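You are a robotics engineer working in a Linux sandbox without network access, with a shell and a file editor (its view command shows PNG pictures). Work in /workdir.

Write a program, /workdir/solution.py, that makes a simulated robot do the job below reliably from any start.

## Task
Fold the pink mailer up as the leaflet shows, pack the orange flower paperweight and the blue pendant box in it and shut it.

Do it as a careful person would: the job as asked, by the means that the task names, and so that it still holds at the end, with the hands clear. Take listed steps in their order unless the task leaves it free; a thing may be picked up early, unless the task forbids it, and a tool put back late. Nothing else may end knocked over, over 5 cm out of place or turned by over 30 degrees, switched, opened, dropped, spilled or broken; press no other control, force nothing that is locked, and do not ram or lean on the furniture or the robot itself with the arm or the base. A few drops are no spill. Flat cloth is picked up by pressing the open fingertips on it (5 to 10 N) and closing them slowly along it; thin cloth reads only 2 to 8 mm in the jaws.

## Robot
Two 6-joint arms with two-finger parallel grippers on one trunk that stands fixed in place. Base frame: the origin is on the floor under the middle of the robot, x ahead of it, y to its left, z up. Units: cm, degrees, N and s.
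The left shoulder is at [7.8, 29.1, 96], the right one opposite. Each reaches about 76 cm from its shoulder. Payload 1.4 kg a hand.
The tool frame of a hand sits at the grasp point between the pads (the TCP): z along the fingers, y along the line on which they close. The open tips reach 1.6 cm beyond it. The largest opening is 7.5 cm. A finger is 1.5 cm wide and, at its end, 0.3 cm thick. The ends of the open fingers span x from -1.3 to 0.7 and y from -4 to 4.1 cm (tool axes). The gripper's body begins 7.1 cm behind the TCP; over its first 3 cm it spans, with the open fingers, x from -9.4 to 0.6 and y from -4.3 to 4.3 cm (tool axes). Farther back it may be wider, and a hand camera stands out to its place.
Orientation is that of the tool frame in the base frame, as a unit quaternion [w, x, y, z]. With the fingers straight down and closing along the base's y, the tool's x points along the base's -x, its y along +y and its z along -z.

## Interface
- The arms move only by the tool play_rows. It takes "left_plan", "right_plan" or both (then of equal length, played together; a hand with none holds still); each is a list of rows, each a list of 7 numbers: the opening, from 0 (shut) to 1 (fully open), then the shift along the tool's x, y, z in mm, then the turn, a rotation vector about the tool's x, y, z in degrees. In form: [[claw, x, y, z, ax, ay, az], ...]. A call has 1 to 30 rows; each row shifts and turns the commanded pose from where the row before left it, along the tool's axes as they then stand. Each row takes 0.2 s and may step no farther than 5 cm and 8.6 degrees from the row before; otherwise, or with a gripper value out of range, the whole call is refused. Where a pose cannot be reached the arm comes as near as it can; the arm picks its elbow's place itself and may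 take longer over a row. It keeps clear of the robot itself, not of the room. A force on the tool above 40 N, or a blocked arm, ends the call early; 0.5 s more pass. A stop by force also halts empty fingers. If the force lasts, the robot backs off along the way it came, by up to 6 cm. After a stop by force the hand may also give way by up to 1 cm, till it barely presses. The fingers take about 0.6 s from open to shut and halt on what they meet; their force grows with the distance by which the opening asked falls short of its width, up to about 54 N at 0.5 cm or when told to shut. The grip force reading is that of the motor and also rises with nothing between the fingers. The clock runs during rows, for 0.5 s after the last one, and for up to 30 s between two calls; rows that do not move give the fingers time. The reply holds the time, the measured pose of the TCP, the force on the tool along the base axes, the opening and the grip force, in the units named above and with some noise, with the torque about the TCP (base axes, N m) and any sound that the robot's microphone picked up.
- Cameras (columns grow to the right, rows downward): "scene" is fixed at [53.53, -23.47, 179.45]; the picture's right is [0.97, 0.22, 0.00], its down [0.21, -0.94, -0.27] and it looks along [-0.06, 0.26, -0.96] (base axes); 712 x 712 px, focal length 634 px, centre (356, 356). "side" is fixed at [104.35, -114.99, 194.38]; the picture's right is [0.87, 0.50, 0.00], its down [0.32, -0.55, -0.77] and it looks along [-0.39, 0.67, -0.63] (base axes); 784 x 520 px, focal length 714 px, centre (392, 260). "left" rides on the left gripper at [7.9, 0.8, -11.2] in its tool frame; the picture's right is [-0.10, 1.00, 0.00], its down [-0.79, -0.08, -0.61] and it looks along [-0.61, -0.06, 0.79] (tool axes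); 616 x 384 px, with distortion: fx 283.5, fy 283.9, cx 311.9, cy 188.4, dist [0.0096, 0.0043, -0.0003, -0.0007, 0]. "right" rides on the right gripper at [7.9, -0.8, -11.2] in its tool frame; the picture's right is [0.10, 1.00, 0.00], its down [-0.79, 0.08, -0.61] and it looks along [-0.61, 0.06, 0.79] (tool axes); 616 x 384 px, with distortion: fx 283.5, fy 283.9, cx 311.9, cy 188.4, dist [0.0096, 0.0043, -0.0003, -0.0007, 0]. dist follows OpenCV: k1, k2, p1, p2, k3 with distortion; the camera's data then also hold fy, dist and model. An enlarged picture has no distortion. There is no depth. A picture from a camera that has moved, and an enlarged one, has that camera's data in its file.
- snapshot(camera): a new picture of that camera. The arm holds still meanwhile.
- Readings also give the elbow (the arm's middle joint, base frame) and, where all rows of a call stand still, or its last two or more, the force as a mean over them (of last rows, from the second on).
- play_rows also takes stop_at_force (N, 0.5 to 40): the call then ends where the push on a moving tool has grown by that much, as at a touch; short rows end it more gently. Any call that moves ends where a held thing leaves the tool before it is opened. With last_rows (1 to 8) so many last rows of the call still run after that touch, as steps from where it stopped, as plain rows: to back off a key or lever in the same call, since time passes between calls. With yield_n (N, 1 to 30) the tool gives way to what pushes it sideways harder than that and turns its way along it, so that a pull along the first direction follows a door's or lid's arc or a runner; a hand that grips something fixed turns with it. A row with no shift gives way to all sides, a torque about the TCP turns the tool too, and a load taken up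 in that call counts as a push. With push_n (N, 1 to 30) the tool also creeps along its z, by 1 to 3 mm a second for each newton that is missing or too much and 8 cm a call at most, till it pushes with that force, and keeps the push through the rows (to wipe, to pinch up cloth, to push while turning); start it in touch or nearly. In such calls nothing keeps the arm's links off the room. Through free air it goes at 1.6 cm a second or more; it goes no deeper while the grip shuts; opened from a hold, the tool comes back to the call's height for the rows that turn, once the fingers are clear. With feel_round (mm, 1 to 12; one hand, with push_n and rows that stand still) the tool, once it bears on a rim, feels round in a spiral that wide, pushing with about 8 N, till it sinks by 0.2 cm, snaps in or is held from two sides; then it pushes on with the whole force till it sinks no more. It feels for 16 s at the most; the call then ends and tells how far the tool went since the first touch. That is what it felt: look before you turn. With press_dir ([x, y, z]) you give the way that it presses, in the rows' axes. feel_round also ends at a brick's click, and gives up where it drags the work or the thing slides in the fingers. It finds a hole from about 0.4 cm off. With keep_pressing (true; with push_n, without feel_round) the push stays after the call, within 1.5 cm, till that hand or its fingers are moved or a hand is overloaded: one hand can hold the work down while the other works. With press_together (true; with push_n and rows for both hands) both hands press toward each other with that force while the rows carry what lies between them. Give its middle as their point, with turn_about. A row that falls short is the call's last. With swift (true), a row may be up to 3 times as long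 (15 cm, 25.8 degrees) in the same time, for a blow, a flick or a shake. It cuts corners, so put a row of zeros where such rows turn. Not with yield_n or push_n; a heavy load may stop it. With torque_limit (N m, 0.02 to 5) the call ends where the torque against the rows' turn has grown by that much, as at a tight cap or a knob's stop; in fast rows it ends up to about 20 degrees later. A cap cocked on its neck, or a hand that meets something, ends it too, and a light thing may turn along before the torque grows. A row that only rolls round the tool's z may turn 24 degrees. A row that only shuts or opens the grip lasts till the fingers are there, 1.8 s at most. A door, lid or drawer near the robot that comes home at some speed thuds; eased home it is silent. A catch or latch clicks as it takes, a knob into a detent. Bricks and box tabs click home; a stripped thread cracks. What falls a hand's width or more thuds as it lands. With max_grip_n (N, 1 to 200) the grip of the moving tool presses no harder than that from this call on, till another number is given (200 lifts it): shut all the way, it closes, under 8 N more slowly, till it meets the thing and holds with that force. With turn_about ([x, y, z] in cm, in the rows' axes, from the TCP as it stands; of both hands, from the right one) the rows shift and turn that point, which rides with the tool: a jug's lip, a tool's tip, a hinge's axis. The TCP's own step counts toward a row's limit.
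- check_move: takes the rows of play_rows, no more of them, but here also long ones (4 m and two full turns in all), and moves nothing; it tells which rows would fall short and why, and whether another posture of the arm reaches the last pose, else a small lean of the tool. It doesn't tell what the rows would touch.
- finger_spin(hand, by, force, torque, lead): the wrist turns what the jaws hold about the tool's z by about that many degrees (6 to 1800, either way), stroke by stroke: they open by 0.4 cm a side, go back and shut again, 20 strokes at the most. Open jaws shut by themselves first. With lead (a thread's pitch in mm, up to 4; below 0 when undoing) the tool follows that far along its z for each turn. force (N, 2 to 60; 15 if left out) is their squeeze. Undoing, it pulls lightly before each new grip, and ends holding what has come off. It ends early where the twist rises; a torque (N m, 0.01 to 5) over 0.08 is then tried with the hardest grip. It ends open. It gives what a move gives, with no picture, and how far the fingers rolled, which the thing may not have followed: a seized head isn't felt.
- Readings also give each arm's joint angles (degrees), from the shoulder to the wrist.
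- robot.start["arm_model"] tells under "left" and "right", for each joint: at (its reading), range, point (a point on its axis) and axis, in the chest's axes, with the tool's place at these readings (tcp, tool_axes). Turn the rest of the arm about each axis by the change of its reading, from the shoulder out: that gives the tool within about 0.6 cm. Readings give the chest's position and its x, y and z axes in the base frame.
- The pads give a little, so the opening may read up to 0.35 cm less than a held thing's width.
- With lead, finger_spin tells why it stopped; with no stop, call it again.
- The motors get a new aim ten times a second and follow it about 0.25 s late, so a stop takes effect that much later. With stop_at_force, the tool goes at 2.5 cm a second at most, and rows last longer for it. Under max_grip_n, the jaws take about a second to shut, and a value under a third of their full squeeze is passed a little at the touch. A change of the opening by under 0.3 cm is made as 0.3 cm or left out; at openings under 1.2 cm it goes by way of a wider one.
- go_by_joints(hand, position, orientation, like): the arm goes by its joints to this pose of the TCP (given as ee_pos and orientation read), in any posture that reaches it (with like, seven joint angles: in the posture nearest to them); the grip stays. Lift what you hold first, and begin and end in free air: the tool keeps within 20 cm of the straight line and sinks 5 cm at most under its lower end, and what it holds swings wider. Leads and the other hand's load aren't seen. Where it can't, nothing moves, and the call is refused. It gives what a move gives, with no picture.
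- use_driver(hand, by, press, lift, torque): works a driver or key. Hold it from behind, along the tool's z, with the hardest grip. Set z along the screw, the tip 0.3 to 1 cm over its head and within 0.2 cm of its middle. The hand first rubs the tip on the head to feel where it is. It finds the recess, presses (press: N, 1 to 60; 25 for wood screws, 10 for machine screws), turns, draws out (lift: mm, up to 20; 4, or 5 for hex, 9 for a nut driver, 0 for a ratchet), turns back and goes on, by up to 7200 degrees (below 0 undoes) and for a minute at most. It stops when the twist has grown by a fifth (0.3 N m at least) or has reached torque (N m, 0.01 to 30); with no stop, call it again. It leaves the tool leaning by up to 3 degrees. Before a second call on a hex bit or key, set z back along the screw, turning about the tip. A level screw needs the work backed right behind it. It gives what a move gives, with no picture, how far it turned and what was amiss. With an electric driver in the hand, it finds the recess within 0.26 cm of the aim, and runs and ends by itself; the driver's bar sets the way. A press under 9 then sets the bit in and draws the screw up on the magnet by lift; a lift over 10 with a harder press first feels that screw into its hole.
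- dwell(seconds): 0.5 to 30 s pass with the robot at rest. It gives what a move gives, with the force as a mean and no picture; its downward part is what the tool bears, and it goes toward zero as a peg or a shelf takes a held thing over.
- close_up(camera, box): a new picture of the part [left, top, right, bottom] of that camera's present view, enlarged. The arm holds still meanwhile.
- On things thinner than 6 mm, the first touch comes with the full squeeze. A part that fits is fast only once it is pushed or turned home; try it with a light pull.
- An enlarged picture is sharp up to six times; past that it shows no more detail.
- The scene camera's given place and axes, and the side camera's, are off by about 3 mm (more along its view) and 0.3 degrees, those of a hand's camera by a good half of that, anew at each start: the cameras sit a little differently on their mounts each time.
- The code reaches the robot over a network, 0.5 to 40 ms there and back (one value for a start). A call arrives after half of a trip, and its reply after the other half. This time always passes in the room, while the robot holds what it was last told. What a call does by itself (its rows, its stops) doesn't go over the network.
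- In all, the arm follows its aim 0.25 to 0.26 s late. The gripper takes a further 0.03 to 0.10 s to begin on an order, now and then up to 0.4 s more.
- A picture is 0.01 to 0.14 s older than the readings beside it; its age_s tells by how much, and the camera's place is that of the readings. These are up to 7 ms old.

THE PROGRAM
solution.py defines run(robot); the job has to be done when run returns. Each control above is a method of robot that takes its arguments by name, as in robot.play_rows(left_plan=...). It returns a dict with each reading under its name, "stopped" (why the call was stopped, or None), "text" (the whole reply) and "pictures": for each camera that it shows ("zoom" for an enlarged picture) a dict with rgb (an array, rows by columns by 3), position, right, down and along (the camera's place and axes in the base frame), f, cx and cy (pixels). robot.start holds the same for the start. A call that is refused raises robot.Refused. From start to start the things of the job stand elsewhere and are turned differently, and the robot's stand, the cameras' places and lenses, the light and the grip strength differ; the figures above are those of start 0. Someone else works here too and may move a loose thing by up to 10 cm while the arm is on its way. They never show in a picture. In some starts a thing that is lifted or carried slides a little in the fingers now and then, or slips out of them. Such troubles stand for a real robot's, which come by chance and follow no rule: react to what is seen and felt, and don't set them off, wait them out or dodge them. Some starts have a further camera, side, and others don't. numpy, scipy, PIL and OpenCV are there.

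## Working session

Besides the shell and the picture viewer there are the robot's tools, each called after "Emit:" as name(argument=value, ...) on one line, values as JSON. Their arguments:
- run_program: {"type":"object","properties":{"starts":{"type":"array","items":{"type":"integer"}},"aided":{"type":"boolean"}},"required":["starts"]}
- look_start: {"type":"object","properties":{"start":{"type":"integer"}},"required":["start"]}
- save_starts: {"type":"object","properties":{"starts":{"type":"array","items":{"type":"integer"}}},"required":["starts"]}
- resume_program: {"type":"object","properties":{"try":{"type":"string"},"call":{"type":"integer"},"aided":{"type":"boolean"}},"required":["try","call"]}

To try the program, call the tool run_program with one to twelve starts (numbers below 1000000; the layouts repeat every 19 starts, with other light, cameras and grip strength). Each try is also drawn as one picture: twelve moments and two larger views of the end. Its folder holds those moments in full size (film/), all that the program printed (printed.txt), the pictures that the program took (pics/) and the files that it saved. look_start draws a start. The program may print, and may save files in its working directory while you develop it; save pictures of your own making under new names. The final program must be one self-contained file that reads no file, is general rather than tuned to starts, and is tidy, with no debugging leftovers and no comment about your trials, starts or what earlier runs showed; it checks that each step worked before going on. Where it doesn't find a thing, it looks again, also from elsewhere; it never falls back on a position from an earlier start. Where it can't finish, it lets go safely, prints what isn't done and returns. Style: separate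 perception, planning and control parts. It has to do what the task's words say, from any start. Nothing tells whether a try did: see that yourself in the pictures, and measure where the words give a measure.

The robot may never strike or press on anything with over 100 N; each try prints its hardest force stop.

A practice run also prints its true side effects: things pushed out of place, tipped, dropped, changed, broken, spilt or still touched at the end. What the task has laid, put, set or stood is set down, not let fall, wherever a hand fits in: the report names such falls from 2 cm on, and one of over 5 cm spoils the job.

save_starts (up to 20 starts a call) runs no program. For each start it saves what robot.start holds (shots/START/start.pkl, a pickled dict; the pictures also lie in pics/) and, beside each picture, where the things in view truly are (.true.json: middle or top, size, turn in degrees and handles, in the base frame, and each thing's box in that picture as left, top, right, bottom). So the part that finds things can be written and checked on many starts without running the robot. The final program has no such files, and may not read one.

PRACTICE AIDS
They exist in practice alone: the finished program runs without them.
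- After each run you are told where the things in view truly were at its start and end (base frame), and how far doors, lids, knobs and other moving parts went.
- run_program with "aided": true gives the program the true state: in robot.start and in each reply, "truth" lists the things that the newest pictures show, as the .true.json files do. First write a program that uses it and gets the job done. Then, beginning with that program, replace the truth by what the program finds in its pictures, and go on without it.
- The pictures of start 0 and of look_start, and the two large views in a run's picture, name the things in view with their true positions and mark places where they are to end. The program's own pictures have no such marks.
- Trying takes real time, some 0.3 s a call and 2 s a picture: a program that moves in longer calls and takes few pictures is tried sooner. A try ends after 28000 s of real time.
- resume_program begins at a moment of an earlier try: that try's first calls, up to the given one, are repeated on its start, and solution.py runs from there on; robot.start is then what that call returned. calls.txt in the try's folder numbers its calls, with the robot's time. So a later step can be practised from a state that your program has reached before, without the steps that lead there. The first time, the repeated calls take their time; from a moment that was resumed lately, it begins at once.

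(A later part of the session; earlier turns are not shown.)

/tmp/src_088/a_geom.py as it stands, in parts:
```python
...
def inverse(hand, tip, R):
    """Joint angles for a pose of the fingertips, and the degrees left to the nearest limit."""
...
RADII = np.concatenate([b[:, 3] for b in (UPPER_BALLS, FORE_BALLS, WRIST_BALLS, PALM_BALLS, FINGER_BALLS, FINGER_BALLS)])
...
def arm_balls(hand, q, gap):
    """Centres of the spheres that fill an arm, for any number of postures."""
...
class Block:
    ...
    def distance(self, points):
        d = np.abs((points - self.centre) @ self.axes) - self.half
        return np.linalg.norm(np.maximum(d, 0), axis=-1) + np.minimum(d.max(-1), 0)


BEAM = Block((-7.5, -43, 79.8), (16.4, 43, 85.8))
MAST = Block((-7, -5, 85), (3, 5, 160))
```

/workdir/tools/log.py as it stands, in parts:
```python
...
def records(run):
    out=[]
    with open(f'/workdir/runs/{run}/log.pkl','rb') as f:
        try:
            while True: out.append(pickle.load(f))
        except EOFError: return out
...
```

```bash
cd /workdir; cat src/e_steps.py
```

```text
# ============================================================================ planning: ways to touch and hold

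FRONT, BACK, LID, TUCK = "front wall", "back wall", "lid", "tuck flap"
BOTH_FINGERS = np.r_[FINGER_BALLS, FINGER_BALLS * [1, -1, 1, 1]]


def angle_between(a, b):
    return np.degrees(np.arccos(np.clip((a * b).sum(-1), -1, 1)))


def beyond(x, limit, width):
    return (np.maximum(x - limit, 0) / width) ** 2


def rise(R, way):
    """The angle by which a hand, from its tips to its wrist, runs along a way."""
    return 90 - angle_between(-R[..., 2], way)


def whichever(R):
    return np.zeros(len(R))


def upright(width):
    return lambda R: (angle_between(-R[..., 2], Z) / width) ** 2


def with_jaws(closing, pointing):
    """Both attitudes in which the jaws close along one way and point along another."""
    return np.array([np.c_[np.cross(y, pointing), y, pointing] for y in (closing, -closing)])


def swung(attitudes, axis, angles):
    return (turn(axis, np.array(angles))[:, None] @ attitudes).reshape(-1, 3, 3)


PRESS_GAP, PINCH_GAP = 5.0, 3.4
LEVEL_JAWS = swung(swung(FINGERS_DOWN, Y, range(-56, 57, 8)), Z, range(0, 360, 15))


def on_face(point, normal, gap=0.0):
    return lambda R: point + normal * (gap + tip_reach(R, normal))[..., None]


def outward(panel):
    """+1 for a panel of the right side, -1 for one of the left."""
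    return 1 if panel.startswith("right") else -1


def side_flap(side):
    return side + " outer wall", side + " wall top", side + " inner wall"


def pushing(mailer, panel, u, v, also=()):
    """The station at which shut fingertips push on a panel's outer face."""
    origin, axes = mailer.frames()[panel]
    point, normal, sides = mailer.on(panel, u, v), -axes[:, 2], PANEL_SIDES[panel]

    def stand_off(R):
        local = (point + BOTH_FINGERS[:, :3] @ transpose(R) - origin) @ axes
        beside = np.maximum((local[..., :2] @ sides[:, :2].T + sides[:, 2]).max(-1), 0)
        bulge = BOTH_FINGERS[:, 3] ** 2 - beside**2
        return np.maximum(tip_reach(R, normal), np.where(bulge > 0, np.sqrt(np.abs(bulge)) + local[..., 2], -9).max(-1))

    def liking(R):
        return ((stand_off(R) - tip_reach(R, normal)) / 0.9) ** 2 + beyond(-rise(R, normal), -8, 25) + upright(55)(R)

    place = lambda R: point + normal * (CARD / 2 + stand_off(R))[..., None]
    return Station(place, liking, mailer=mailer, touching=(panel, *also))


def round_the_edge(first, panel):
    """Stations that lead from beyond a panel's free edge to behind it."""
    axes = first.mailer.frames()[panel][1]
    behind, past = -1.1 * axes[:, 2], 2.5 * axes @ PANELS[panel][2]
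    station = lambda shift, back, touching: Station(
        lambda R: first.place(R) + shift - back * R[..., 2], first.liking, mailer=first.mailer, touching=touching, steady=20, attitudes=first.attitudes)
    return [station(behind + past, 3, ()), station(behind + past, 0, ()), station(behind, 0, (panel,))]


def under_the_edge(mailer, panel, spots, liking, attitudes=None):
    """Stations that slide shut fingertips under a raised edge, clear of the table, on which they would jam."""
    return [Station(on_face(mailer.at(u, v), Z, height), liking, touching=(panel,), steady=20, attitudes=attitudes)
            for (u, v), height in zip(spots, (2.5, 0.5, 0.5))]


class Hold:
    """A way for the helping hand to keep the mailer in place: it presses with a force, or pinches."""

    def __init__(self, stations, attitudes=None, press=3.0, pinch=0.0, thickness=CARD):
        self.stations, self.attitudes, self.press, self.pinch, self.thickness = stations, attitudes, press, pinch, thickness


def pressing_base(mailer, spots, states, front=-HALF_DEPTH):
    """The holds that press on the base, behind a line, with both tips of the open jaws, so that it can't turn either."""
    holds = []
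    for u, v in spots:
        fits = lambda R, v=v: beyond(np.abs(R[..., 1] @ mailer.way(0, PRESS_GAP / 2)), v - front, 0.15)
        above = Station(on_face(mailer.at(u, v, 2.5), Z, CARD), lambda R, fits=fits: upright(38)(R) + fits(R), PRESS_GAP, touching=("base",))
        down = [Station(on_face(mailer.at(u, v), Z, CARD), upright(38 * len(states)), PRESS_GAP, state, ("base",), steady=30) for state in states]
        holds.append(Hold([above, *down], mailer.axes @ LEVEL_JAWS, press=19))
    return holds


def pinching(mailer, panel, spots, states, press=3.0):
    normal, pointing = mailer.facing(panel), -mailer.frames()[panel][1] @ PANELS[panel][2]
    attitudes = swung(with_jaws(normal, pointing), normal, range(-60, 61, 10))
    holds, touching = [], (panel,)
    for spot in spots:
        point = mailer.on(panel, *spot)
        stations = [Station(point - 4.5 * pointing, upright(30), PINCH_GAP, mailer),
                    Station(point, whichever, PINCH_GAP, mailer, touching, steady=30)]
        stations += [Station(point, whichever, CARD, state, touching, steady=30) for state in states]
        holds.append(Hold(stations, attitudes, press, pinch=25))
    return holds


def holding_blank(mailer, s, states):
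    """The holds that keep the blank down from its right (+1) or left side, once the front wall stands."""
    return pressing_base(mailer, [(s * u, 0) for u in (1, 4)], states) + pinching(mailer, FRONT, [(s * u, -8.2) for u in (3, 5.5, -3)], states, 9)


def pinching_side(mailer, side, states):
    """The holds that pinch a finished side wall from above."""
    across, touching, holds = mailer.way(1, 0), (*side_flap(side), side + " front ear", side + " back ear"), []
    attitudes = swung(with_jaws(across, -Z), across, range(-30, 61, 5))
    for v in (-1.5, 1):
        point = mailer.at(outward(side) * 8.45, v, 3.2)
        stations = [Station(point + 4.5 * Z, upright(40), PINCH_GAP + 0.5, mailer),
                    Station(point, whichever, PINCH_GAP + 0.5, mailer, touching, steady=30)]
        stations += [Station(point, whichever, 1, state, touching, steady=30) for state in states]
        holds.append(Hold(stations, attitudes, press=8, pinch=15, thickness=1))
    return holds


class Plan:
    """The poses of the working hand for one step, and of the helping hand if there is one."""

    def __init__(self, cost, hand, poses, hold=None, hold_poses=None):
        self.cost, self.hand, self.poses, self.hold, self.hold_poses = cost, hand, poses, hold, hold_poses


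RESTING = {hand: arm_balls(hand, REST, 0) for hand in SIDE}


def plan_alone(scene, hand, stations, attitudes=None):
    cost, poses, _ = Course(scene, hand, stations, attitudes).best(RESTING[OTHER[hand]], REST)
    return Plan(cost, hand, poses)


def plan_with_help(scene, hand, stations, holds, attitudes=None):
    work = Course(scene, hand, stations, attitudes)
    cost, poses, free = work.best()
    plans = [Plan(cost + 300, hand, poses)]
    push = max((station.strain[:3] * [1, 1, 0] for station in stations), key=np.linalg.norm)
    for rank, hold in enumerate(holds):
        if cost + rank + 3 < min(cheapest(plans).cost, RISKY):
            *first, last = hold.stations
            pressing = [last.straining(force - hold.press * Z * (not last.load.any())) for force in (0 * push, -push)]
            helper = Course(scene, OTHER[hand], first + pressing, hold.attitudes)
            balls = helper.best(free[::max(1, len(free) // 4)], REST)[2]
            work_cost, poses, balls = work.best(balls[-2:], REST)
            hold_cost, hold_poses, _ = helper.best(balls, REST)
            plans.append(Plan(work_cost + hold_cost + rank, hand, poses, hold, hold_poses[:-1]))
    return cheapest(plans)


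def cheapest(plans):
    return min(plans, key=lambda plan: plan.cost)


# ============================================================================ planning: the steps

SPRING_BACK = 0.6  # the share of a fold that stays
STRADDLE_GAP, STRADDLE_PRESS = 7.4, 25
PROPPED = 85  # the back wall's angle at which its ear fits under a side wall's top, and its wing is clear of it
CREASED, ROLLED = (52, 55, 36), (90, 80, 100)  # the folds of a side flap
TABLE_FRICTION = 0.3
FREE_EDGES = {FRONT: [(3, -10.37), (-3, -10.37)], "inner wall": [(19.88, -2.4), (19.88, 2.4)], "back ear": [(13.22, 7.3)]}


def plan_lift_edge(scene, panel, roll):
    """One fingertip stands behind a flat panel's crease, the other at its edge; the hand then rolls over the first."""
    mailer = scene.mailer
    out = mailer.axes @ PANELS[panel][2]
    along = np.cross(out, Z)
    attitudes = swung(with_jaws(out, -Z), out, range(-30, 31, 6))
    plans = []
    for u, v in FREE_EDGES[panel.replace("left ", "").replace("right ", "")]:
        foot = mailer.at(u * PANELS[panel][2][0] or u, v, CARD) - out * (STRADDLE_GAP - 0.8)

        def place(height, foot=foot):
            return lambda R: foot + R[..., 1] * np.sign(R[..., 1] @ out)[..., None] * STRADDLE_GAP / 2 + Z * (height + 0.55 * np.abs(R[..., 2, :1]))

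        stations = [Station(place(height), lambda R: (R[..., 2, 0] / 0.3) ** 2, STRADDLE_GAP, touching=tuple(PANELS), steady=60, turned=turn(along, angle))
                    for height, angle in ((2.5, -2.5), (0, -2.5), (0, roll / 2), (0, roll), (3, roll))]
        down = -STRADDLE_PRESS * Z
        stations[1:4] = [station.straining(np.r_[down, share * np.cross(-out * STRADDLE_GAP / 2, down)]) for station, share in zip(stations[1:4], (0.5, 0.9, 0.8))]
        for hand in SIDE:
            plans.append(plan_alone(scene, hand, stations, attitudes))
            plans[-1].foot, plans[-1].along, plans[-1].roll = foot, along, roll
    return cheapest(plans)


def fold_angles(start, top, step):
    return np.linspace(start, top, int(np.ceil((top - start) / step)) + 1)


def as_sweep(plan, mailer, panel, angles, force):
    """Marks a plan as one whose last poses push a panel through these angles, with about that force."""
    plan.panel, plan.angles, plan.force = panel, angles, force
    plan.ways = [mailer.folded({panel: angle}).facing(panel) for angle in angles]
    return plan


def plan_front_wall(scene, top):
    mailer = scene.mailer
    out, start = mailer.way(0, -1), mailer.folds[FRONT]
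    angles = np.r_[fold_angles(start + 10, 125, 23), fold_angles(125, top, 12)[1:]]
    low = lambda R: beyond(-rise(R, out), -38, 5) + upright(60)(R) + (R[..., 0] @ out / 0.4) ** 2
    plans = []
    for hand, s in SIDE.items():
        u, stations = -2.7 * s, []
        for angle in angles:
            state = mailer.folded({FRONT: angle})
            normal = -state.facing(FRONT)
            way, least = (out, 14) if angle < 100 else (normal, 12)
            liking = low if angle < 35 else lambda R, way=way, least=least: beyond(-rise(R, way), -least, 8) + upright(50)(R)
            seen = state.folded({FRONT: angle + 25}) if angle < 100 else state
            spot = state.on(FRONT, u, -np.interp(angle, [30, 60, 115, 145], [9.3, 8.8, 8.8, 9.2]))
            station = Station(on_face(spot, normal, CARD / 2), liking, mailer=seen, touching=(FRONT,))
            stations.append(station.straining(-normal * np.interp(angle, [130, 150], [7.5, 14])))
        entry = under_the_edge(mailer, FRONT, [(u, -12.5), (u, -11.8), (u, -9.4)], low)
        if start > 40:
            entry = round_the_edge(pushing(mailer, FRONT, u, -9.3), FRONT)
        holds = pressing_base(mailer, [(s * a, 2.8) for a in (-0.5, 1.5, 3.5)], [mailer, mailer.folded({FRONT: top})], front=0.9)
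        plans.append(plan_with_help(scene, hand, entry + stations, holds))
    return as_sweep(cheapest(plans), mailer, FRONT, angles, 4.5)


def about_back_crease(mailer, angle):
    return turn(mailer.way(1, 0), angle - mailer.folds[BACK])


def ear_stroke(mailer, ear, top):
    """Stations at which the open jaws slide onto an ear that is a little raised, and turn the back wall up by it."""
    s, slant = outward(ear), 48
    held, wall = mailer.folded({ear: slant}), mailer.frames()[BACK][1]
    gap = np.clip((4.73 * sin(min(mailer.folds[ear], slant)) + 0.8) / cos(slant), 2.6, 4.5)
    depth = (0.2 + gap / 2 * cos(slant)) / sin(slant)
    grip = lambda state: state.on(ear, s * (EAR_U + depth), 7.4)
    normal, touching, out = held.facing(ear), (ear, BACK), wall @ [s, 0, 0]
    attitudes = swung(with_jaws(normal, -held.frames()[ear][1] @ [s, 0, 0]), normal, range(-50, 51, 5))
    stations = [Station(grip(held) + shift, whichever, gap, state, touching, steady=steady, attitudes=attitudes)
                for shift, state, steady in ((4.3 * out + 2.5 * wall[:, 2], mailer, 0), (3.9 * out, mailer, 50), (0, held, 50))]
    for angle in fold_angles(mailer.folds[BACK], top, 16)[1:]:
        state = held.folded({BACK: angle})
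        stations.append(Station(grip(state), upright(120), CARD, state, touching, NO_LOAD, 50, about_back_crease(mailer, angle), attitudes))
    return stations


def plan_back_wall(scene, ear, top=88):
    """The wrist needs two strokes for it; the base is held all the while, since it would tip up between them."""
    states = [scene.mailer] + [scene.mailer.folded({BACK: 21, ear: 26})] * int(scene.mailer.folds[BACK] < 14)
    strokes = [ear_stroke(state, ear, angle) for state, angle in zip(states, (52, top)[-len(states):])]
    stations = sum(strokes, [])
    holds = holding_blank(scene.mailer, -outward(ear), [station.mailer for station in stations[::3] + stations[-1:]])
    plan = plan_with_help(scene, ear.split()[0], stations, holds)
    plan.strokes = list(zip(states, (plan.poses[:len(strokes[0])], plan.poses[len(strokes[0]):])))
    plan.cost += 3 * (88 - top)
    return cheapest([plan, plan_back_wall(scene, ear, top - 8)]) if plan.cost > FAIR and plan.hold and top == 88 else plan


def plan_ear(scene, ear, top):
    mailer, s, is_front = scene.mailer, outward(ear), "front" in ear
    if is_front:  # the ear would jam on the base if its wall tipped inward
        mailer = mailer.folded({FRONT: 86})
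        holds = pinching(mailer, FRONT, [(-s * u, -8.2) for u in (3, 5.5)], [mailer])
    else:
        holds = holding_blank(mailer, -s, [mailer])
    angles = np.r_[mailer.folds[ear], fold_angles(mailer.folds[ear] + 10, top, 27)]
    wall = mailer.folds[PANELS[ear][0]]
    first = np.clip((0.8 + 1.9 * cos(wall)) / max(sin(wall), 0.1), 2.4, 3.6)
    height = lambda angle: (-1 if is_front else 1) * (HALF_DEPTH + np.interp(angle, [0, 60, 150], [first, 2.4, 1.6]))
    stations = [pushing(mailer.folded({ear: angle}), ear, s * 12.0, height(angle)) for angle in angles]
    strained = [station.straining(3.5 * station.mailer.facing(ear)) for station in stations[1:]]
    plan = plan_with_help(scene, ear.split()[0], round_the_edge(stations[0], ear) + strained, holds)
    return as_sweep(plan, mailer, ear, angles[1:], 1)


def propping(mailer, ear, states):
    """The hold that pinches a folded back ear and turns the back wall upright by it."""
    mailer, s, start = mailer.folded({ear: 90}), outward(ear), mailer.folds[BACK]
    grip = lambda angle: mailer.folded({BACK: angle}).on(ear, s * 11.1, 7.6)
    touching, across = (ear, ear.replace("back", "front")), mailer.way(1, 0)
    stations = [Station(lambda R: grip(start) - 4.5 * R[..., 2], whichever, 3, mailer, touching), Station(grip(start), whichever, 3, mailer, touching, steady=50)]
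    steps = [(angle, force, mailer.folded({BACK: angle})) for angle, force in zip(np.linspace(start, PROPPED, 4)[1:], (6, 11, 13))]
    for angle, force, state in steps + [(PROPPED, 13, state) for state in states]:
        stations.append(Station(grip(angle), whichever, CARD, state, touching, -force * Z, 50, about_back_crease(mailer, angle)))
    return Hold(stations, swung(with_jaws(across, -Z), across, range(-20, 31, 4)), press=2, pinch=28)


def crease_top_stations(mailer, side):
    """Shut fingers raise a side flap from under its edge, and end lying across the top of its outer wall."""
    s, (outer, top, inner), v = outward(side), side_flap(side), -1
    out = mailer.way(s, 0)
    touching = (outer, top, inner, side + " front ear", side + " back ear")
    leaning = lambda lean: swung(swung(with_jaws(out, -Z), np.cross(Z, out), [lean]), Z, range(-36, 37, 6))
    liking = lambda R: (R[..., 0] @ out / 0.4) ** 2
    station = lambda place, lean, state: Station(place, liking, 0, state, touching, steady=3, attitudes=leaning(lean))
    stations = [station(mailer.at(s * u, v, height), 42, mailer) for u, height in ((21.3, 2.7), (21, 0.7), (18.6, 0.7))]
    for folds, reach, lean in (((12, 8, 36), 2.8, 45), ((32, 8, 38), 2.7, 55), ((55, 8, 36), 2.6, 65), ((78, 7, 33), 2.6, 75), ((90, 10, 45), 2.4, 80), ((90, 12, 58), 2.2, 83)):
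        state = mailer.folded(dict(zip((outer, top, inner), folds)))
        stations.append(station(on_face(state.on(inner, s * (INNER_U + reach), v), -state.facing(inner), CARD / 2), lean, state))
    stations.append(station(mailer.at(s * 7.1, v, 6.6), 83, mailer.folded({outer: 90, top: 17, inner: 75})).straining(-28 * Z - 9 * out))
    stations.append(station(mailer.at(s * 6.8, v, 5.9), 80, mailer.folded({outer: 90, top: 90, inner: 40})).straining(-26 * Z - 3 * out))
    return stations


def roll_stations(mailer, side):
    """Open jaws take a creased side flap between them, stand its outer wall up and swing its inner wall down."""
    s, (outer, top, inner) = outward(side), side_flap(side)
    out = mailer.way(s, 0)
    touching = (outer, top, inner, side + " front ear", side + " back ear")
    forward_leans = swung(with_jaws(out, -Z), mailer.way(1, 0), range(0, 45, 3))
    inward = lambda tilt: Z * sin(tilt) - out * cos(tilt)

    def station(place, tilt, gap, state, load):
        attitudes = swung(forward_leans, np.cross(Z, out), [tilt])
        return Station(place, lambda R: (R[..., 2, 0] / 0.9) ** 2, gap, state, touching, load, 3, attitudes=attitudes)

    stations, start = [], mailer.folds[outer]
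    for angle, reach, spare, force in ((start, 7.5, 0.9, 0), (start, 3.8, 0.8, 0), (start / 2 + 45, 3.8, 0, 2), (90, 3.7, 0, 3.5)):
        state = mailer.folded({outer: angle})
        outer_tip = state.on(outer, s * (WALL_U + reach), 0, -CARD / 2 - spare)
        stations.append(station(outer_tip + inward(38) * FULL_GAP / 2, 38, FULL_GAP, state, force * state.facing(outer)))
    for swing, reach, tilt in ((88, 3.8, 32), (115, 3.7, 20), (135, 3.6, 10), (150, 3.5, 4), (163, 3.4, 0)):
        state = mailer.folded({outer: 90, top: 0.55 * swing, inner: 0.45 * swing})
        inner_tip = state.on(inner, s * (INNER_U + reach), 0, -CARD)
        gap = (WALL_U + CARD / 2 - (inner_tip - mailer.origin) @ out) / cos(tilt)
        stations.append(station(inner_tip - inward(tilt) * gap / 2, tilt, gap, state, -3 * out - 1.5 * Z))
    return stations + [station(mailer.at(s * 8.4, 0, 2.4), -5, 1.5, mailer.folded({outer: 90, top: 80, inner: 100}), -1.5 * out)]


def plan_side(scene, side):
    """Creases a side flap's top unless that is done, and rolls the flap in."""
    outer, top, inner = side_flap(side)
    s, mailer = outward(side), scene.mailer
    standing = mailer.folded({BACK: PROPPED + 2})
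    first = crease_top_stations(standing, side) if mailer.folds[top] < 30 else []
    second = roll_stations(standing.folded(dict(zip(side_flap(side), CREASED))) if first else standing, side)
    second[0].steady = 0
    states = [station.mailer for station in second[3:8:2]]
    if mailer.folds[OTHER[side] + " outer wall"] < 80:
        holds = [propping(mailer, OTHER[side] + " back ear", states)]
    else:
        holds = pinching_side(mailer, OTHER[side], states)
    plan = plan_with_help(scene, side, first + second, holds)
    plan.creasing, plan.rolling, last = plan.poses[:len(first)], plan.poses[len(first):-1], plan.poses[-1]
    plan.rocking = [Pose(last.tip - mailer.way(s * shift, 0), turn(mailer.way(0, s), tilt) @ last.R, 0, last.load) for shift, tilt in ((0, 7), (0.4, -7))]
    return plan


def holding_tray(mailer, hand, states):
    """The holds by which a hand keeps the finished tray in place."""
    s = outward(hand)
    return pinching(mailer, FRONT, [(s * u, -8.2) for u in (3, -3, 5.5)], states) + pinching_side(mailer, hand, states)


def plan_turn(scene, hand, panel, spot, leans, top):
    """The jaws pinch a standing flap and turn it about its crease."""
    mailer = scene.mailer
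    axes = mailer.frames()[panel][1]
    attitudes = swung(with_jaws(axes[:, 2], -axes @ PANELS[panel][2]), axes[:, 2], leans)
    point, touching = mailer.on(panel, *spot), (panel,)
    stations = [Station(lambda R: point - 4.5 * R[..., 2], whichever, 3.5, touching=touching), Station(point, whichever, 3.5, touching=touching, steady=50)]
    angles = fold_angles(mailer.folds[panel], top, 19)[1:]
    for state in [mailer.folded({panel: angle}) for angle in angles]:
        stations.append(Station(state.on(panel, *spot), upright(150), CARD, state, touching, steady=50, turned=state.frames()[panel][1] @ axes.T))
    plan = plan_with_help(scene, hand, stations, holding_tray(mailer, OTHER[hand], [stations[-1].mailer]), attitudes)
    plan.panel, plan.angles = panel, angles
    return plan


def plan_turn_wing(scene, wing, top):
    s = outward(wing)
    return plan_turn(scene, wing.split()[0], wing, (s * (WING_U + 2.7), 16.3), s * np.arange(45, 81, 5), top)


def plan_turn_tuck_flap(scene, top):
    return cheapest(plan_turn(scene, hand, TUCK, (outward(hand) * 4.5, TUCK_V + 2.3), -outward(hand) * np.arange(0, 91, 10), top) for hand in SIDE)


def astride_lid(mailer, flap, stroke):
    """Stations at which one finger is behind the lid and the other before it, on a flap.

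    The stroke lists (u, v, the lid's fold, the flap's fold, the fingers' room before and behind the lid, their push).
    """
    stations = []
    for u, v, lid, fold, ahead, behind, push in stroke:
        state, turned = mailer.folded({LID: lid, flap: fold}), turn(mailer.way(1, 0), lid - mailer.folds[LID])
        stations.append(Station(state.on(LID, u, v, (ahead - behind) / 2), upright(70), ahead + behind, state, (flap, LID, TUCK), push, 50, turned))
    return stations


def along_lid(mailer, leans):
    axes = mailer.frames()[LID][1]
    return swung(with_jaws(axes[:, 2], -axes[:, 1]), axes[:, 2], leans)


def plan_squeeze_wing(scene, wing):
    """The jaws wipe a half folded wing toward the lid and shut on both."""
    mailer, s, hand = scene.mailer, outward(wing), wing.split()[0]
    inward, start = mailer.way(-s, 0), mailer.folds[wing]
    stations = astride_lid(mailer, wing, [(s * u, v, mailer.folds[LID], fold, ahead, behind, force * inward) for u, v, fold, ahead, behind, force in (
        (13.5, 18.5, start, 2.4, 1.6, 0), (12.2, 16.3, start, 2.4, 1.6, 0), (8.4, 16.3, 90, 2.4, 1.1, 3), (6.6, 16.3, 122, 2.6, 0.6, 3.5),
        (5.1, 16.3, 135, 2.7, 0.4, 3), (5.1, 16.3, 150, 2.1, 0.15, 1), (5.1, 16.3, 90, 5.2, 2.3, 0), (11, 22, 90, 5.2, 2.3, 0))])
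    attitudes = along_lid(mailer, s * np.arange(-55, -14, 5))
    leading = np.maximum(-attitudes[..., 2] @ inward, -(attitudes[..., 2] * cos(40) + attitudes[..., 0] * sin(40)) @ inward)
    plan = plan_with_help(scene, hand, stations, holding_tray(mailer, OTHER[hand], [stations[3].mailer]), attitudes[leading < 0.1])
    plan.shut, plan.held = 5, 5
    return plan


def plan_squeeze_tuck_flap(scene, tipped=62):
    """The jaws wipe the half folded tuck flap toward the lid, shut on both, and tip the lid forward."""
    mailer = scene.mailer
    lid, rest = mailer.folds[LID], max(0.6 * tipped, mailer.folds[LID])
    along = -mailer.frames()[LID][1][:, 1]
    stroke = [(0, TUCK_V + above, lid, fold, ahead, behind, force * along) for above, fold, ahead, behind, force in (
        (5, mailer.folds[TUCK], 2.3, 3.2, 0), (1.8, 62, 2.4, 3.1, 2), (0.1, 92, 2.9, 2.6, 5), (-1.5, 118, 2.9, 2, 5),
        (-2.6, 130, 2.9, 0.6, 5), (-3.0, 134, 3.2, 0.3, 3), (-3.0, 134, 3.2, 0.2, 2))]
    stroke += [(0, TUCK_V - 3.0, angle, 134, 3.2, 0.2, -3 * Z) for angle in np.linspace(lid, tipped, 5)[1:]]
    stroke += [(0, TUCK_V + above, rest, fold, ahead, behind, NO_LOAD) for above, fold, ahead, behind in (
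        (-3.0, 134, 3.2, 0.2), (-3.0, 90, 5.4, 1.1), (2, 84, 5.4, 1.1))]
    plan = cheapest(plan_alone(scene, hand, astride_lid(mailer, TUCK, stroke), along_lid(mailer, range(-35, 36, 5))) for hand in SIDE)
    plan.shut, plan.held = 6, 10
    return plan


def plan_shut(scene):
    """One fingertip presses the lid down while the other keeps the tuck flap in, till that is behind the front wall."""
    mailer, across = scene.mailer, scene.mailer.way(1, 0)
    start, stations = mailer.folds[LID], []
    for angle, lean, gap, above, force in ((start, 0, 7.4, 5, 0), (start, 0, 7.4, 0, 0), (56, 0, 7.4, 0, 2), (56, 0, 5.5, 0, 2), (58, 4, 4.3, 0, 2.5), (59, 8, 3.3, 0, 2.5), (72, 21, 3.3, 0, 3),
                                           (78, 5, 4.5, 0, 3), (90, -3, 4.7, 0, 5), (90, -3, 4.7, 4, 0)):
        state, turned = mailer.folded({LID: max(angle, start)}), turn(across, lean)
        place = state.on(LID, 0, TUCK_V - 3.7, -CARD / 2) + turned @ mailer.way(0, -gap / 2) + above * Z
        stations.append(Station(place, upright(70), gap, state, (LID, TUCK, FRONT), -force * Z, 50, turned))
    stations[-2] = stations[-2].straining(-13 * Z)
    attitudes = swung(with_jaws(mailer.way(0, 1), -Z), mailer.way(0, 1), range(-24, 25, 6))
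    return cheapest(plan_alone(scene, hand, stations, attitudes) for hand in SIDE)
```

```bash
cd /workdir; cat tools/log.py; cat src/dev4.py; cat b4.sh; for f in /tmp/dry_{4,6,7,8,9,11,13,16,17,18}.txt; do echo $f; tail -n 2 $f | cut -c1-200; done
```

```text
"""log.py RUN a b [hand]: the calls a..b of a run"""
import sys,pickle,numpy as np
def records(run):
    out=[]
    with open(f'/workdir/runs/{run}/log.pkl','rb') as f:
        try:
            while True: out.append(pickle.load(f))
        except EOFError: return out
F=lambda v,d=1:','.join(f'{x:.{d}f}' for x in v)
def show(run,a,b,hands=None):
    S=lambda k:''.join(w[0].upper() for w in k.split())
    for r in records(run):
        if not a<=r['n']<=b: continue
        p=r['place']; c,s=np.cos(np.radians(p[2])),np.sin(np.radians(p[2])); A=np.array([[c,-s,0],[s,c,0],[0,0,1]]); o=np.r_[p[:2],74]
        line=f"{r['n']} {'>'.join(r['chain'][-2:])}"
        if 'travel' not in r['chain']:
            for h,x in r['arms'].items():
                if (h+'_plan' in r['kw'] and not hands) or (hands and h[0] in hands):
                    line+=f" |{h[0].upper()} {F((x['tip']-o)@A)} lag {F((x['aim']-x['tip'])@A)} ld {F(x['load'][:3]@A,0)} f {F(-x['force']@A,0)} g {x['gap']:.2f}/{x['grip']:.0f}"
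        if r['true']: line+=' || '+F(np.r_[(np.r_[r['true'][0][:2],74]-o)@A,0][:2])+f",{r['true'][0][2]-p[2]:.0f} t{r['true'][2] or 0:.0f} "+' '.join(f'{S(k)}={v:.0f}' for k,v in r['true'][1].items() if abs(v-last.get(k,0))>1.5 and not last.update({k:v}))
        print(line,*r['text'])
last={}
if __name__=='__main__': show(sys.argv[1],int(sys.argv[2]),int(sys.argv[3]),*sys.argv[4:])

import time as _time
def mark(job,name):
    r=job.hands.robot
    open(f'mark_{r.n}.pkl','wb').write(zlib.compress(pickle.dumps((r.n,r.T,_dump(job))))); print('MARK',r.n,name,'stage',job.at,'t',r.t,'real %.0f'%(_time.time()-T0))
T0=_time.time()
class Enough(Exception): pass
class DevJob(Job):
    def look(s,doubtful=()):
        t0=_time.process_time(); s.guess=(s.mailer,list(doubtful)); Job.look(s,doubtful); m=s.mailer; T=s.hands.robot.T
        print('LOOK',m.place,short(m.folds),'cpu %.1f'%(_time.process_time()-t0))
        if 'pink mailer' in T:
            t=true_mailer(s.hands.robot); print('TRUE',t.place,short(t.folds),'| err',m.place-t.place,short({k:m.folds[k]-v for k,v in t.folds.items() if abs(m.folds[k]-v)>3}))
        mark(s,'')
        s.looks=getattr(s,'looks',0)+1
        if s.looks>=LOOKS: raise Enough
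    def get_ready(s):
        Job.get_ready(s)
        if TOUCH: touch_test(s)
    def make_room(s,planner,fav,e=False):
        p=Job.make_room(s,planner,fav,e); print('  plan',p.hand,round(p.cost)); return p
    def move_mailer(s,goal): print('  move to',goal); Job.move_mailer(s,goal)
    def attempt(s,step,e=False): print('STEP',step.name,'call',s.hands.robot.n); Job.attempt(s,step,e)
def spy(cls,name,show):
    f=getattr(cls,name) if not isinstance(cls,dict) else cls[name]
    def g(*a,**k):
        t=_time.process_time(); r=f(*a,**k); print('  ',name,show(a,r),'cpu %.1f'%(_time.process_time()-t)); return r
    cls.__setitem__(name,g) if isinstance(cls,dict) else setattr(cls,name,g)
spy(Eyes,'calibrate',lambda a,r:np.round(np.median(r),2))
spy(globals(),'plan_move',lambda a,r:(r.end,r.hand,round(r.cost,1),[(p[1].tip-a[0].mailer.origin)@a[0].mailer.axes for p in(r.poses,r.hold_poses) if p]))
#lambda a,r:(a[1][-1],round(r.cost,1),[(p[1].tip-a[0].mailer.origin)@a[0].mailer.axes for p in(r.poses,r.hold_poses) if p]))
#lambda a,r:(a[1][-1],r.hand,round(r.cost,1)))
spy(globals(),'find_place',lambda a,r:r)
def _inp(self,mailer):
    view=self.view_of(mailer); seen=fit_place(view,mailer); print('   in_place',seen.place-mailer.place,'%.2f %d'%agreement(view,seen)); self.view_of=lambda m:view
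    r=_inp0(self,mailer); del self.view_of; return r
_inp0=Eyes.in_place; Eyes.in_place=_inp
QUIET=True; TRACE=(); TOUCH=False
_note=Body.note
def _logged(s,reading):
    _note(s,reading); r=s.robot; n,kw=r.n,r.kw
    if not hasattr(r,'T'): return reading
    f=sys._getframe(1); chain=[]; m=None
    while f:
        chain.append(f.f_code.co_name)
        if isinstance(f.f_locals.get('self'),Job) and f.f_locals['self'].scene: m=f.f_locals['self'].mailer
        f=f.f_back
    chain=[c for c in chain[::-1] if hasattr(Hands,c) and c not in('play','move')]
    true=None
    if set(chain)&set(TRACE) and 'travel' not in chain:
        s.eyes.as_given(TRACE_CAM,m.at(0,4,3),20 if TRACE_CAM=='scene' else 0) if TRACE_CAM in s.eyes.lenses else r.close_up(camera='side',box=side_box(r,m))
        if 'pink mailer' in r.T: t=true_mailer(r); true=(t.place,t.folds,r.T['pink mailer'].get('tilt'))
    rec=dict(n=n,t=r.t,kw=kw,chain=chain,place=m and m.place,true=true,text=[l[:160] for l in reading['text'].split('\n') if not l.startswith(('left_','right_','chest','time_s','left joints','right joints','stops so far'))],
        arms={h:dict(tip=a.tip,R=a.pose[1],aim=a.aim.tip,aimR=a.aim.R,load=a.aim.load,agap=a.aim.gap,gap=a.gap,grip=a.grip,force=a.force,q=a.read_joints) for h,a in s.arms.items()})
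    with open('log.pkl','ab') as out: pickle.dump(rec,out)
    return reading
Body.note=_logged
TRACE_CAM='scene'
def side_box(r,m):
    p=SIDE_CAM; d=m.at(0,3,3)-p['position']; z=d@p['along']; u=np.array([p['cx']+p['f']*(d@p['right'])/z,p['cy']+p['f']*(d@p['down'])/z]); k=20*p['f']/z
    return [int(x) for x in (*(u-k),*(u+k))]
LOOKS,UNTIL,FROM=999,99,None
def prepare(job): pass
def run(robot):
    global SIDE_CAM; SIDE_CAM=robot.start.get('pictures',{}).get('side')
    if STATE: job=restore(robot); job.looks=0
    else: job=DevJob(Counted(robot)); job.at=0
    if FROM is not None: job.at=FROM
    if SIDE_CAM is None: SIDE_CAM=getattr(job,'side_cam',None)
    if SIDE_CAM: job.side_cam={k:v for k,v in SIDE_CAM.items() if k!='rgb'}
    try:
        prepare(job)
        for k,(name,stage) in enumerate(job.stages()):
            if job.at<=k<=UNTIL: job.at=k; print('STAGE',name); stage()
    except Stuck as e: print('STUCK',e); job.hands.release(job.scene)
    except Enough: pass
    if not STATE and QUIET: print('\n'*40)
def touch_test(job):
    H=job.hands; m=job.mailer
    for hand in SIDE:
        for lean in (0,35):
            p=m.at(0,8,CARD); lk=lambda R:((angle_between(-R[...,2],Z)-lean)/6)**2
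            plan=plan_alone(job.scene,hand,[Station(on_face(p,Z,2.5),lk,touching=tuple(PANELS)),Station(on_face(p,Z),lk,touching=tuple(PANELS),steady=50)])
            if plan.cost>FAIR: continue
            H.travel(job.scene,hand,plan.poses[0]); a=H.arms[hand]; low=plan.poses[1]; H.move(hand,[low.but(.5*Z)]*2,step=.8); H.trim(hand); z=[]
            for f in (3,6): H.move(hand,[low.but(load=-f*Z)]*3,step=.4); z.append(a.tip[2]-low.tip[2])
            print('TOUCH',hand,angle_between(-low.R[:,2],Z).round(),np.array(z),(a.tip-low.tip)[:2]); H.move(hand,[low,plan.poses[0]])
        H.rest(job.scene)
#!/bin/bash
# b4.sh 'python lines' [run call]   dev build of the whole job
cd /workdir
( cat src/{a_geom,b_model,b_sight,b_things,b_eyes,c_plan,e_steps,e_move,e_order,d_ctrl,f_skills,g_job}.py
if [ "$1" != final ]; then cat src/dev2.py src/dev4.py; echo "$1"
if [ -n "$2" ]; then echo "STATE='$(base64 -w0 runs/$2/mark_$3.pkl)'"; grep "MARK $3 " runs/$2/printed.txt >&2; else echo STATE=None; fi; fi ) > solution.py
python3 -c "import ast;ast.parse(open('solution.py').read())"; python3 -m pyflakes solution.py 2>/dev/null | head
/tmp/dry_4.txt
  shut the lid left 0  cpu 0
END 4 cpu 59
/tmp/dry_6.txt
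  shut the lid left 0  cpu 0
END 6 cpu 37
/tmp/dry_7.txt
  shut the lid left 0  cpu 0
END 7 cpu 39
/tmp/dry_8.txt
  shut the lid left 0  cpu 0
END 8 cpu 90
/tmp/dry_9.txt
  shut the lid left 0  cpu 0
END 9 cpu 32
/tmp/dry_11.txt
  shut the lid left 0  cpu 0
END 11 cpu 38
/tmp/dry_13.txt
  shut the lid left 0  cpu 0
END 13 cpu 32
/tmp/dry_16.txt
  shut the lid left 0  cpu 0
END 16 cpu 47
/tmp/dry_17.txt
  shut the lid left 0  cpu 0
END 17 cpu 46
/tmp/dry_18.txt
  shut the lid left 0  cpu 0
END 18 cpu 42
```

```bash
cd /workdir; ./py <<'EOF'
from log import *
for s in (19,21,22,24,33,34):
    R=records(f'088_start{s}')
    print('start',s)
    out=[]
    for i,r in enumerate(R):
        if r['chain'] and r['chain'][-1]=='pinch':
            h=[k for k in ('left','right') if k+'_plan' in r['kw']][0]
            out.append(f"{r['n']}:{r['chain'][0][:5]} {h[0]} F{r['kw']['max_grip_n']} {R[i-1]['arms'][h]['gap']:.1f}->{r['arms'][h]['gap']:.2f}/{r['arms'][h]['grip']:.0f} dt{r['t']-R[i-1]['t']:.1f}")
    print(' | '.join(out))
EOF
```

```text
start 19
124:shift l F20 3.5->0.28/22 dt3.1 | 153:turn_ r F25 3.4->0.28/28 dt2.7 | 157:turn_ l F28 3.8->0.24/28 dt2.7 | 165:turn_ l F28 4.3->0.24/27 dt3.2 | 216:sweep r F25 3.4->1.04/0 dt1.3 | 229:sweep r F25 3.4->0.54/0 dt1.4 | 262:sweep l F25 3.4->0.28/49 dt1.7 | 294:sweep r F25 3.4->1.08/0 dt1.3 | 307:sweep r F25 3.4->0.58/0 dt1.4 | 336:shift l F20 3.4->1.60/0 dt1.4 | 348:shift l F20 3.4->0.28/23 dt3.1 | 362:shift l F20 3.4->1.64/0 dt1.4 | 375:shift l F20 3.4->1.58/0 dt1.3 | 386:shift l F20 3.4->1.64/0 dt1.3 | 398:shift l F20 3.5->1.96/0 dt1.3 | 410:shift l F20 3.4->1.64/0 dt1.3
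start 21

start 22
156:turn_ l F28 2.9->0.25/50 dt1.3 | 164:turn_ l F28 4.3->0.23/27 dt3.0 | 213:sweep r F25 3.3->0.27/26 dt2.3 | 245:sweep l F25 3.4->0.44/0 dt1.3 | 276:sweep r F25 3.4->0.47/0 dt1.3 | 303:shift l F20 3.4->0.27/21 dt2.7 | 316:shift l F20 3.3->0.29/22 dt2.7 | 360:shift l F20 3.4->0.29/22 dt2.7 | 372:fold_ l F28 3.0->0.25/26 dt2.3 | 435:fold_ r F15 3.9->2.11/0 dt1.4 | 447:fold_ r F15 3.9->2.11/0 dt1.4 | 459:shift l F20 3.5->0.29/22 dt2.9 | 473:fold_ r F15 3.9->1.96/0 dt1.4 | 485:fold_ r F15 3.9->1.81/0 dt1.6 | 496:shift l F20 3.4->0.29/21 dt2.8 | 509:fold_ r F15 3.9->2.11/0 dt1.4 | 521:fold_ r F15 3.9->1.99/0 dt1.3
start 24
131:shift l F20 3.4->1.34/0 dt1.5 | 144:shift l F20 3.4->1.26/0 dt1.5 | 157:shift l F20 3.4->1.65/0 dt1.4 | 169:shift l F20 3.4->1.65/0 dt1.4 | 181:shift l F20 3.4->1.54/0 dt1.3 | 193:shift l F20 3.4->1.65/0 dt1.3
start 33
191:shift l F20 3.4->1.65/0 dt1.4 | 204:shift l F20 3.4->1.65/0 dt1.3 | 217:shift l F20 3.5->1.99/0 dt1.4 | 229:shift l F20 3.4->1.65/0 dt1.3 | 241:shift l F20 3.4->1.40/0 dt1.6 | 253:shift l F20 3.4->1.57/0 dt1.4
start 34
135:shift l F20 3.5->0.29/24 dt3.1 | 186:turn_ l F25 3.5->1.06/0 dt1.3 | 197:turn_ l F25 3.4->0.27/24 dt2.8 | 202:turn_ r F28 2.6->0.26/26 dt1.4 | 210:turn_ r F28 4.3->0.24/29 dt3.5 | 227:shift l F20 3.5->0.27/24 dt3.2 | 239:turn_ l F25 3.5->0.26/30 dt2.8 | 245:turn_ r F28 4.5->1.02/0 dt1.6 | 259:turn_ l F25 3.5->0.27/24 dt2.7 | 265:turn_ r F28 4.5->1.06/0 dt1.5 | 280:shift l F20 3.4->1.66/0 dt1.3 | 291:turn_ l F25 3.4->0.26/24 dt2.6 | 296:turn_ r F28 4.5->0.22/30 dt2.9 | 347:sweep r F25 3.3->0.91/0 dt1.4 | 360:sweep r F25 3.4->0.94/0 dt1.4 | 371:shift l F20 3.4->0.27/24 dt3.2 | 385:sweep r F25 3.4->1.02/0 dt1.4 | 397:sweep r F25 3.4->0.43/0 dt1.5 | 431:shift l F20 3.4->1.63/0 dt1.4 | 444:shift l F20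 3.4->1.38/0 dt1.5 | 457:shift l F20 3.3->1.57/0 dt1.3 | 469:shift l F20 3.4->1.58/0 dt1.5 | 479:shift l F20 3.4->0.27/23 dt3.2 | 492:sweep l F25 3.3->0.29/4 dt1.5 | 529:shift l F20 3.5->1.66/0 dt1.3 | 542:shift l F20 3.4->1.95/0 dt1.3 | 555:shift l F20 3.5->1.65/0 dt1.4 | 567:shift l F20 3.4->1.66/0 dt1.3 | 579:shift l F20 3.4->1.66/0 dt1.3 | 591:shift l F20 3.4->1.62/0 dt1.4
```

```bash
cd /workdir; cat src/a_geom.py | sed -n 1,197p; python3 tools/log.py 088_start21 10 20
```

```text
import copy
import re
from collections import Counter
from contextlib import suppress
from itertools import product

import cv2
import numpy as np
from scipy.optimize import least_squares
from scipy.spatial import ConvexHull
from scipy.spatial.transform import Rotation

# ============================================================================ geometry

X, Y, Z = np.eye(3)


def unit(v):
    v = np.asarray(v, float)
    return v / np.maximum(np.linalg.norm(v, axis=-1, keepdims=True), 1e-9)


def sin(deg):
    return np.sin(np.radians(deg))


def cos(deg):
    return np.cos(np.radians(deg))


def wrap(deg, period=360):
    return (deg + period / 2) % period - period / 2


def turn(axis, deg):
    """Rotation matrices about a unit axis; the angle may be an array."""
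    k = np.cross(np.eye(3), axis)
    deg = np.asarray(deg, float)[..., None, None]
    return np.eye(3) + sin(deg) * k + (1 - cos(deg)) * (k @ k)


def rot_exp(vec):
    return Rotation.from_rotvec(np.radians(vec)).as_matrix()


def rot_log(R):
    return np.degrees(Rotation.from_matrix(R).as_rotvec())


def apply(R, v):
    return (R @ np.asarray(v, float)[..., None])[..., 0]


def transpose(R):
    return np.swapaxes(R, -1, -2)


# ============================================================================ the arms

SIDE = {"left": 1, "right": -1}
OTHER = {"left": "right", "right": "left"}
JOINT_RANGE = np.array([[-148, 173], [-88, 118], [2, 175], [-88, 88], [2, 178], [-118, 118.0]])
JOINT_FRICTION = np.array([0.3, 1.05, 0.9, 0.7, 0.65, 0.6])  # dead band, degrees
JOINT_PLAY = np.array([0.13, 0.07, 0.03, 0.04, 0.11, 0.07])  # by which a joint trails its motor, degrees
JOINT_STIFFNESS = np.array([80, 80, 80, 10, 10, 10.0])  # N m per radian
UPPER_ARM, FOREARM, WRIST = np.array([0, 0, 26.4]), np.array([-6, 0, 24.5]), 7.4
TIP = np.array([-0.1, 0, 1.6])  # the middle between the fingertips, from the TCP
HAND = np.array([4.4, 0, 16.63]) + TIP  # the same point, from the wrist
FULL_GAP = 7.5
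FINGERS_DOWN = np.diag([-1.0, 1, -1])


def link_frames(hand, q):
    """(origin, axes) of the upper arm, the forearm, the wrist link and the fingertips."""
    side = SIDE[hand]
    q = np.moveaxis(np.asarray(q, float), -1, 0)
    swing = turn(Z, -side * q[0])
    upper, fore, wrist = (swing @ turn(Y, a) for a in np.cumsum(q[1:4], axis=0))
    tool = wrist @ turn(X, -side * (q[4] - 90)) @ turn(Z, -side * q[5])
    shoulder = np.array([6, 30 * side, 96]) + 2 * swing[..., 0]
    elbow = shoulder + upper @ UPPER_ARM
    knuckle = elbow + fore @ FOREARM
    centre = knuckle + WRIST * wrist[..., 2]
    return (shoulder, upper), (elbow, fore), (centre, wrist), (centre + tool @ HAND, tool)


def forward(hand, q):
    return link_frames(hand, q)[3]


def to_limits(q):
    return np.minimum(q - JOINT_RANGE[:, 0], JOINT_RANGE[:, 1] - q).min(-1)


def inverse(hand, tip, R):
    """Joint angles for a pose of the fingertips, and the degrees left to the nearest limit."""
    side = SIDE[hand]
    w = np.moveaxis(tip - R @ HAND - [6, 30 * side, 96], -1, 0)
    azimuth = np.degrees(np.arctan2(w[1], w[0]))
    M = turn(Z, -azimuth) @ R
    pitch = np.degrees(np.arctan2(M[..., 0, 2], M[..., 2, 2])) % 360
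    yaw = np.degrees(np.arcsin(np.clip(-M[..., 1, 2], -1, 1)))
    M = turn(X, -yaw) @ turn(Y, -pitch) @ M
    roll = np.degrees(np.arctan2(M[..., 1, 0], M[..., 0, 0]))
    out, up = np.hypot(w[0], w[1]) - 2 - WRIST * sin(pitch), w[2] - WRIST * cos(pitch)
    a, b = np.linalg.norm(UPPER_ARM), np.linalg.norm(FOREARM)
    stretch = (out**2 + up**2 - a * a - b * b) / (2 * a * b)
    bend = np.degrees(np.arccos(np.clip(stretch, -1, 1)))
    lift = np.degrees(np.arctan2(out, up) - np.arctan2(b * sin(bend), a + b * cos(bend)))
    elbow = bend + np.degrees(np.arctan2(-FOREARM[0], FOREARM[2]))
    q = np.stack([-side * azimuth, lift, elbow, pitch - lift - elbow, 90 - side * yaw, -side * roll], -1)
    return q, np.minimum(to_limits(q), np.where(stretch < 1, 0.4 * bend - 4, 100 * (1 - stretch) - 4))


def jacobian(hand, q):
    """Shift (cm) and turn (degrees) of the fingertips for a degree of each joint."""
    side = SIDE[hand]
    (shoulder, upper), (elbow, fore), (centre, wrist), (tip, tool) = link_frames(hand, q)
    across = upper[..., 1]
    points = np.stack([shoulder - 2 * np.cross(across, Z), shoulder, elbow, elbow + fore @ FOREARM, centre, centre], -2)
    axes = np.stack([0 * across - side * Z, across, across, across, -side * wrist[..., 0], -side * tool[..., 2]], -2)
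    return transpose(np.concatenate([np.radians(np.cross(axes, tip[..., None, :] - points)), axes], -1))


def give(hand, q, load):
    """The degrees by which the joints give way when the fingertips exert a push (N, N cm)."""
    return np.degrees(apply(transpose(jacobian(hand, q)), load * np.repeat([np.degrees(1), 1], 3)) / 100 / JOINT_STIFFNESS)


class Misreading:
    """How an arm truly stands beside what its motors read: joints have offsets, links sag, and the trunk leans."""

    CHEST, LEAN = np.array([6, 0, 96]), turn(Y, -1)

    def __init__(self, hand, offset=np.zeros(6), shift=np.zeros(3)):
        self.hand, self.offset, self.shift = hand, offset, shift

    def sag(self, q):
        centre = forward(self.hand, q)[1] @ [-3, 0, -12]
        return 0.94 * give(self.hand, q, np.concatenate([0 * centre - Z, np.cross(centre, -Z)], -1)) + [0, 0.7, -0.1, 0, 0, 0]

    def true_pose(self, q):
        tip, R = forward(self.hand, q + self.offset + self.sag(q))
        return self.CHEST + self.shift + self.LEAN @ (tip - self.CHEST), self.LEAN @ R

    def reading(self, tip, R):
        q = inverse(self.hand, self.CHEST + (tip - self.shift - self.CHEST) @ self.LEAN, self.LEAN.T @ R)[0] - self.offset
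        return q - self.sag(q)


def beads(a, b, n):
    return np.linspace(np.array(a, float), np.array(b, float), n)


# Spheres (x, y, z, radius) that fill each link, in its frame.
UPPER_BALLS = beads((0, 0, 8, 4), (0, 0, 26.4, 4.2), 4)
FORE_BALLS = np.r_[beads((-5.5, 0, 3, 3.8), (-6, 0, 20, 3.4), 5), [(-6, -1.2, 24.5, 3.6), (-6, 1.2, 24.5, 3.6)]]
WRIST_BALLS = np.array([(-4, 0, -4.5, 3.3), (-4.5, 0, 0, 3.6), (-7.3, 0, 0, 3.6), (0, 0, 0, 3.5)])
PALM_BALLS = np.array(
    [(-4.3, 0, -12.5, 3.2), (-4.3, 0, -15.5, 3.2)]
    + [(x, y, -9.4, 1.6) for x in (-8, -4.3, -0.5) for y in (-3.5, 0, 3.5)]
    + [(1, 0, -13.7, 1), (3.4, 0, -13.7, 1), (5.8, 0, -13.7, 1), (8.8, 0, -13.7, 2.4)]
)
FINGER_BALLS = np.array(
    [(0, 0.2, -0.4, 0.35), (0.3, 0.25, -1.3, 0.35), (-0.7, 0.25, -1.3, 0.35), (0.2, 0.35, -2.5, 0.45),
     (-1.6, 0.35, -2.5, 0.45), (0.1, 0.55, -4, 0.6), (-1.3, 0.55, -4, 0.6), (-2.6, 0.5, -4, 0.55),
     (-0.2, 0.9, -5.7, 0.9), (-2.2, 0.9, -5.7, 0.9), (-4.2, 0.7, -5.9, 0.8), (-0.5, 1.2, -7.5, 1.2),
     (-3.2, 1.2, -7.5, 1.2), (-5.8, 0.9, -7.6, 0.9), (-8.4, 0.8, -8.2, 0.9)]
)
RADII = np.concatenate([b[:, 3] for b in (UPPER_BALLS, FORE_BALLS, WRIST_BALLS, PALM_BALLS, FINGER_BALLS, FINGER_BALLS)])
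FROM_TIP = np.r_[np.full(len(RADII) - 2 * len(FINGER_BALLS), 12.0), -FINGER_BALLS[:, 2], -FINGER_BALLS[:, 2]]


def arm_balls(hand, q, gap):
    """Centres of the spheres that fill an arm, for any number of postures."""
    upper, fore, wrist, tool = link_frames(hand, q)
    finger = FINGER_BALLS[:, :3] + np.asarray(gap, float)[..., None, None] / 2 * Y
    parts = ((upper, UPPER_BALLS), (fore, FORE_BALLS), (wrist, WRIST_BALLS), (tool, PALM_BALLS),
             (tool, finger), (tool, finger * [1, -1, 1]))
    return np.concatenate([p[..., None, :] + balls[..., :3] @ transpose(R) for (p, R), balls in parts], -2)


class Block:
    """A box-shaped obstacle, given by its corners in a frame."""

    def __init__(self, low, high, origin=(0, 0, 0), axes=np.eye(3)):
        low, high = np.array(low, float), np.array(high, float)
        self.axes, self.half = axes, (high - low) / 2
        self.centre = origin + axes @ (low + high) / 2

    def distance(self, points):
        d = np.abs((points - self.centre) @ self.axes) - self.half
        return np.linalg.norm(np.maximum(d, 0), axis=-1) + np.minimum(d.max(-1), 0)


BEAM = Block((-7.5, -43, 79.8), (16.4, 43, 85.8))
MAST = Block((-7, -5, 85), (3, 5, 160))
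10 wait
12 travel
13 wait
15 travel left hand out of reach, approached as far as the arm can: row 14 (row 14: the arm would meet the robot's body; short by 0.7 cm and 7.0 degrees)
```

```bash
cd /workdir; ./b4.sh final; ./py <<'EOF'
from log import *
from lib import *
R=records('088_start21')
for r in R:
    if r['n'] in(13,15):
        x=r['arms']['left']; print(r['n'],r['chain'],x['q'].round(1),x['tip'].round(1),x['aim'].round(1), len(r['kw'].get('left_plan',[])))
        b=arm_balls('left',x['q'],7.5); d=BEAM.distance(b)-RADII; k=d[2:].argmin()+2; print('beam',d[k],k,b[k].round(1)); d=MAST.distance(b)-RADII;k=d[2:].argmin()+2; print('mast',d[k],k,b[k].round(1))
        print(np.c_[b[:19].round(1),RADII[:19]])
        print(inverse('left',x['aim'],x['aimR']))
r=[r for r in R if r['n']==15][0]
print(np.round(r['kw']['left_plan'],1))
EOF
sed -n 10,18p runs/088_start21/calls.txt | cut -c1-200
```

```text
13 ['wait'] [-32.1  38.2 107.2  64.7  50.9  47.6] [34.6 31.3 84.6] [34.6 31.1 84.6] 0
beam 11.947011754762947 42 [29.5 39.  87.2]
mast 31.988161240003954 2 [ 18.3  37.7 111.9]
[[ 11.9   33.7  102.3    4.  ]
 [ 15.1   35.7  107.1    4.07]
 [ 18.3   37.7  111.9    4.13]
 [ 21.5   39.7  116.8    4.2 ]
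 [ 26.8   43.   117.4    3.8 ]
 [ 28.9   44.4  114.     3.7 ]
 [ 31.1   45.7  110.6    3.6 ]
 [ 33.2   47.1  107.1    3.5 ]
 [ 35.3   48.4  103.7    3.4 ]
 [ 38.1   48.7  100.     3.6 ]
 [ 36.9   50.8  100.     3.6 ]
 [ 39.2   50.8   95.5    3.3 ]
 [ 37.7   49.8   91.3    3.6 ]
 [ 39.7   51.1   89.9    3.6 ]
 [ 34.4   47.8   93.6    3.5 ]
 [ 34.4   43.5   89.7    3.2 ]
 [ 34.4   45.8   91.8    3.2 ]
 [ 37.9   43.8   84.9    1.6 ]
 [ 34.4   43.7   84.9    1.6 ]]
(array([-31.57,  38.26, 106.94,  64.97,  50.72,  47.44]), np.float64(23.02664048770609))
10 18.2 s dwell
11 18.2 s snapshot
12 20.2 s play_rows
13 21.3 s dwell
14 21.3 s snapshot
15 24.8 s play_rowsTraceback (most recent call last):
  File "/tmp/scr/py_14610.py", line 6, in <module>
    x=r['arms']['left']; print(r['n'],r['chain'],x['q'].round(1),x['tip'].round(1),x['aim'].round(1), len(r['kw'].get('left_plan',[])))
                                                                                                      ~~~^^^^^^^^^^^^^^^^^^^^^^^^^^^^^
TypeError: object of type 'int' has no len()
```

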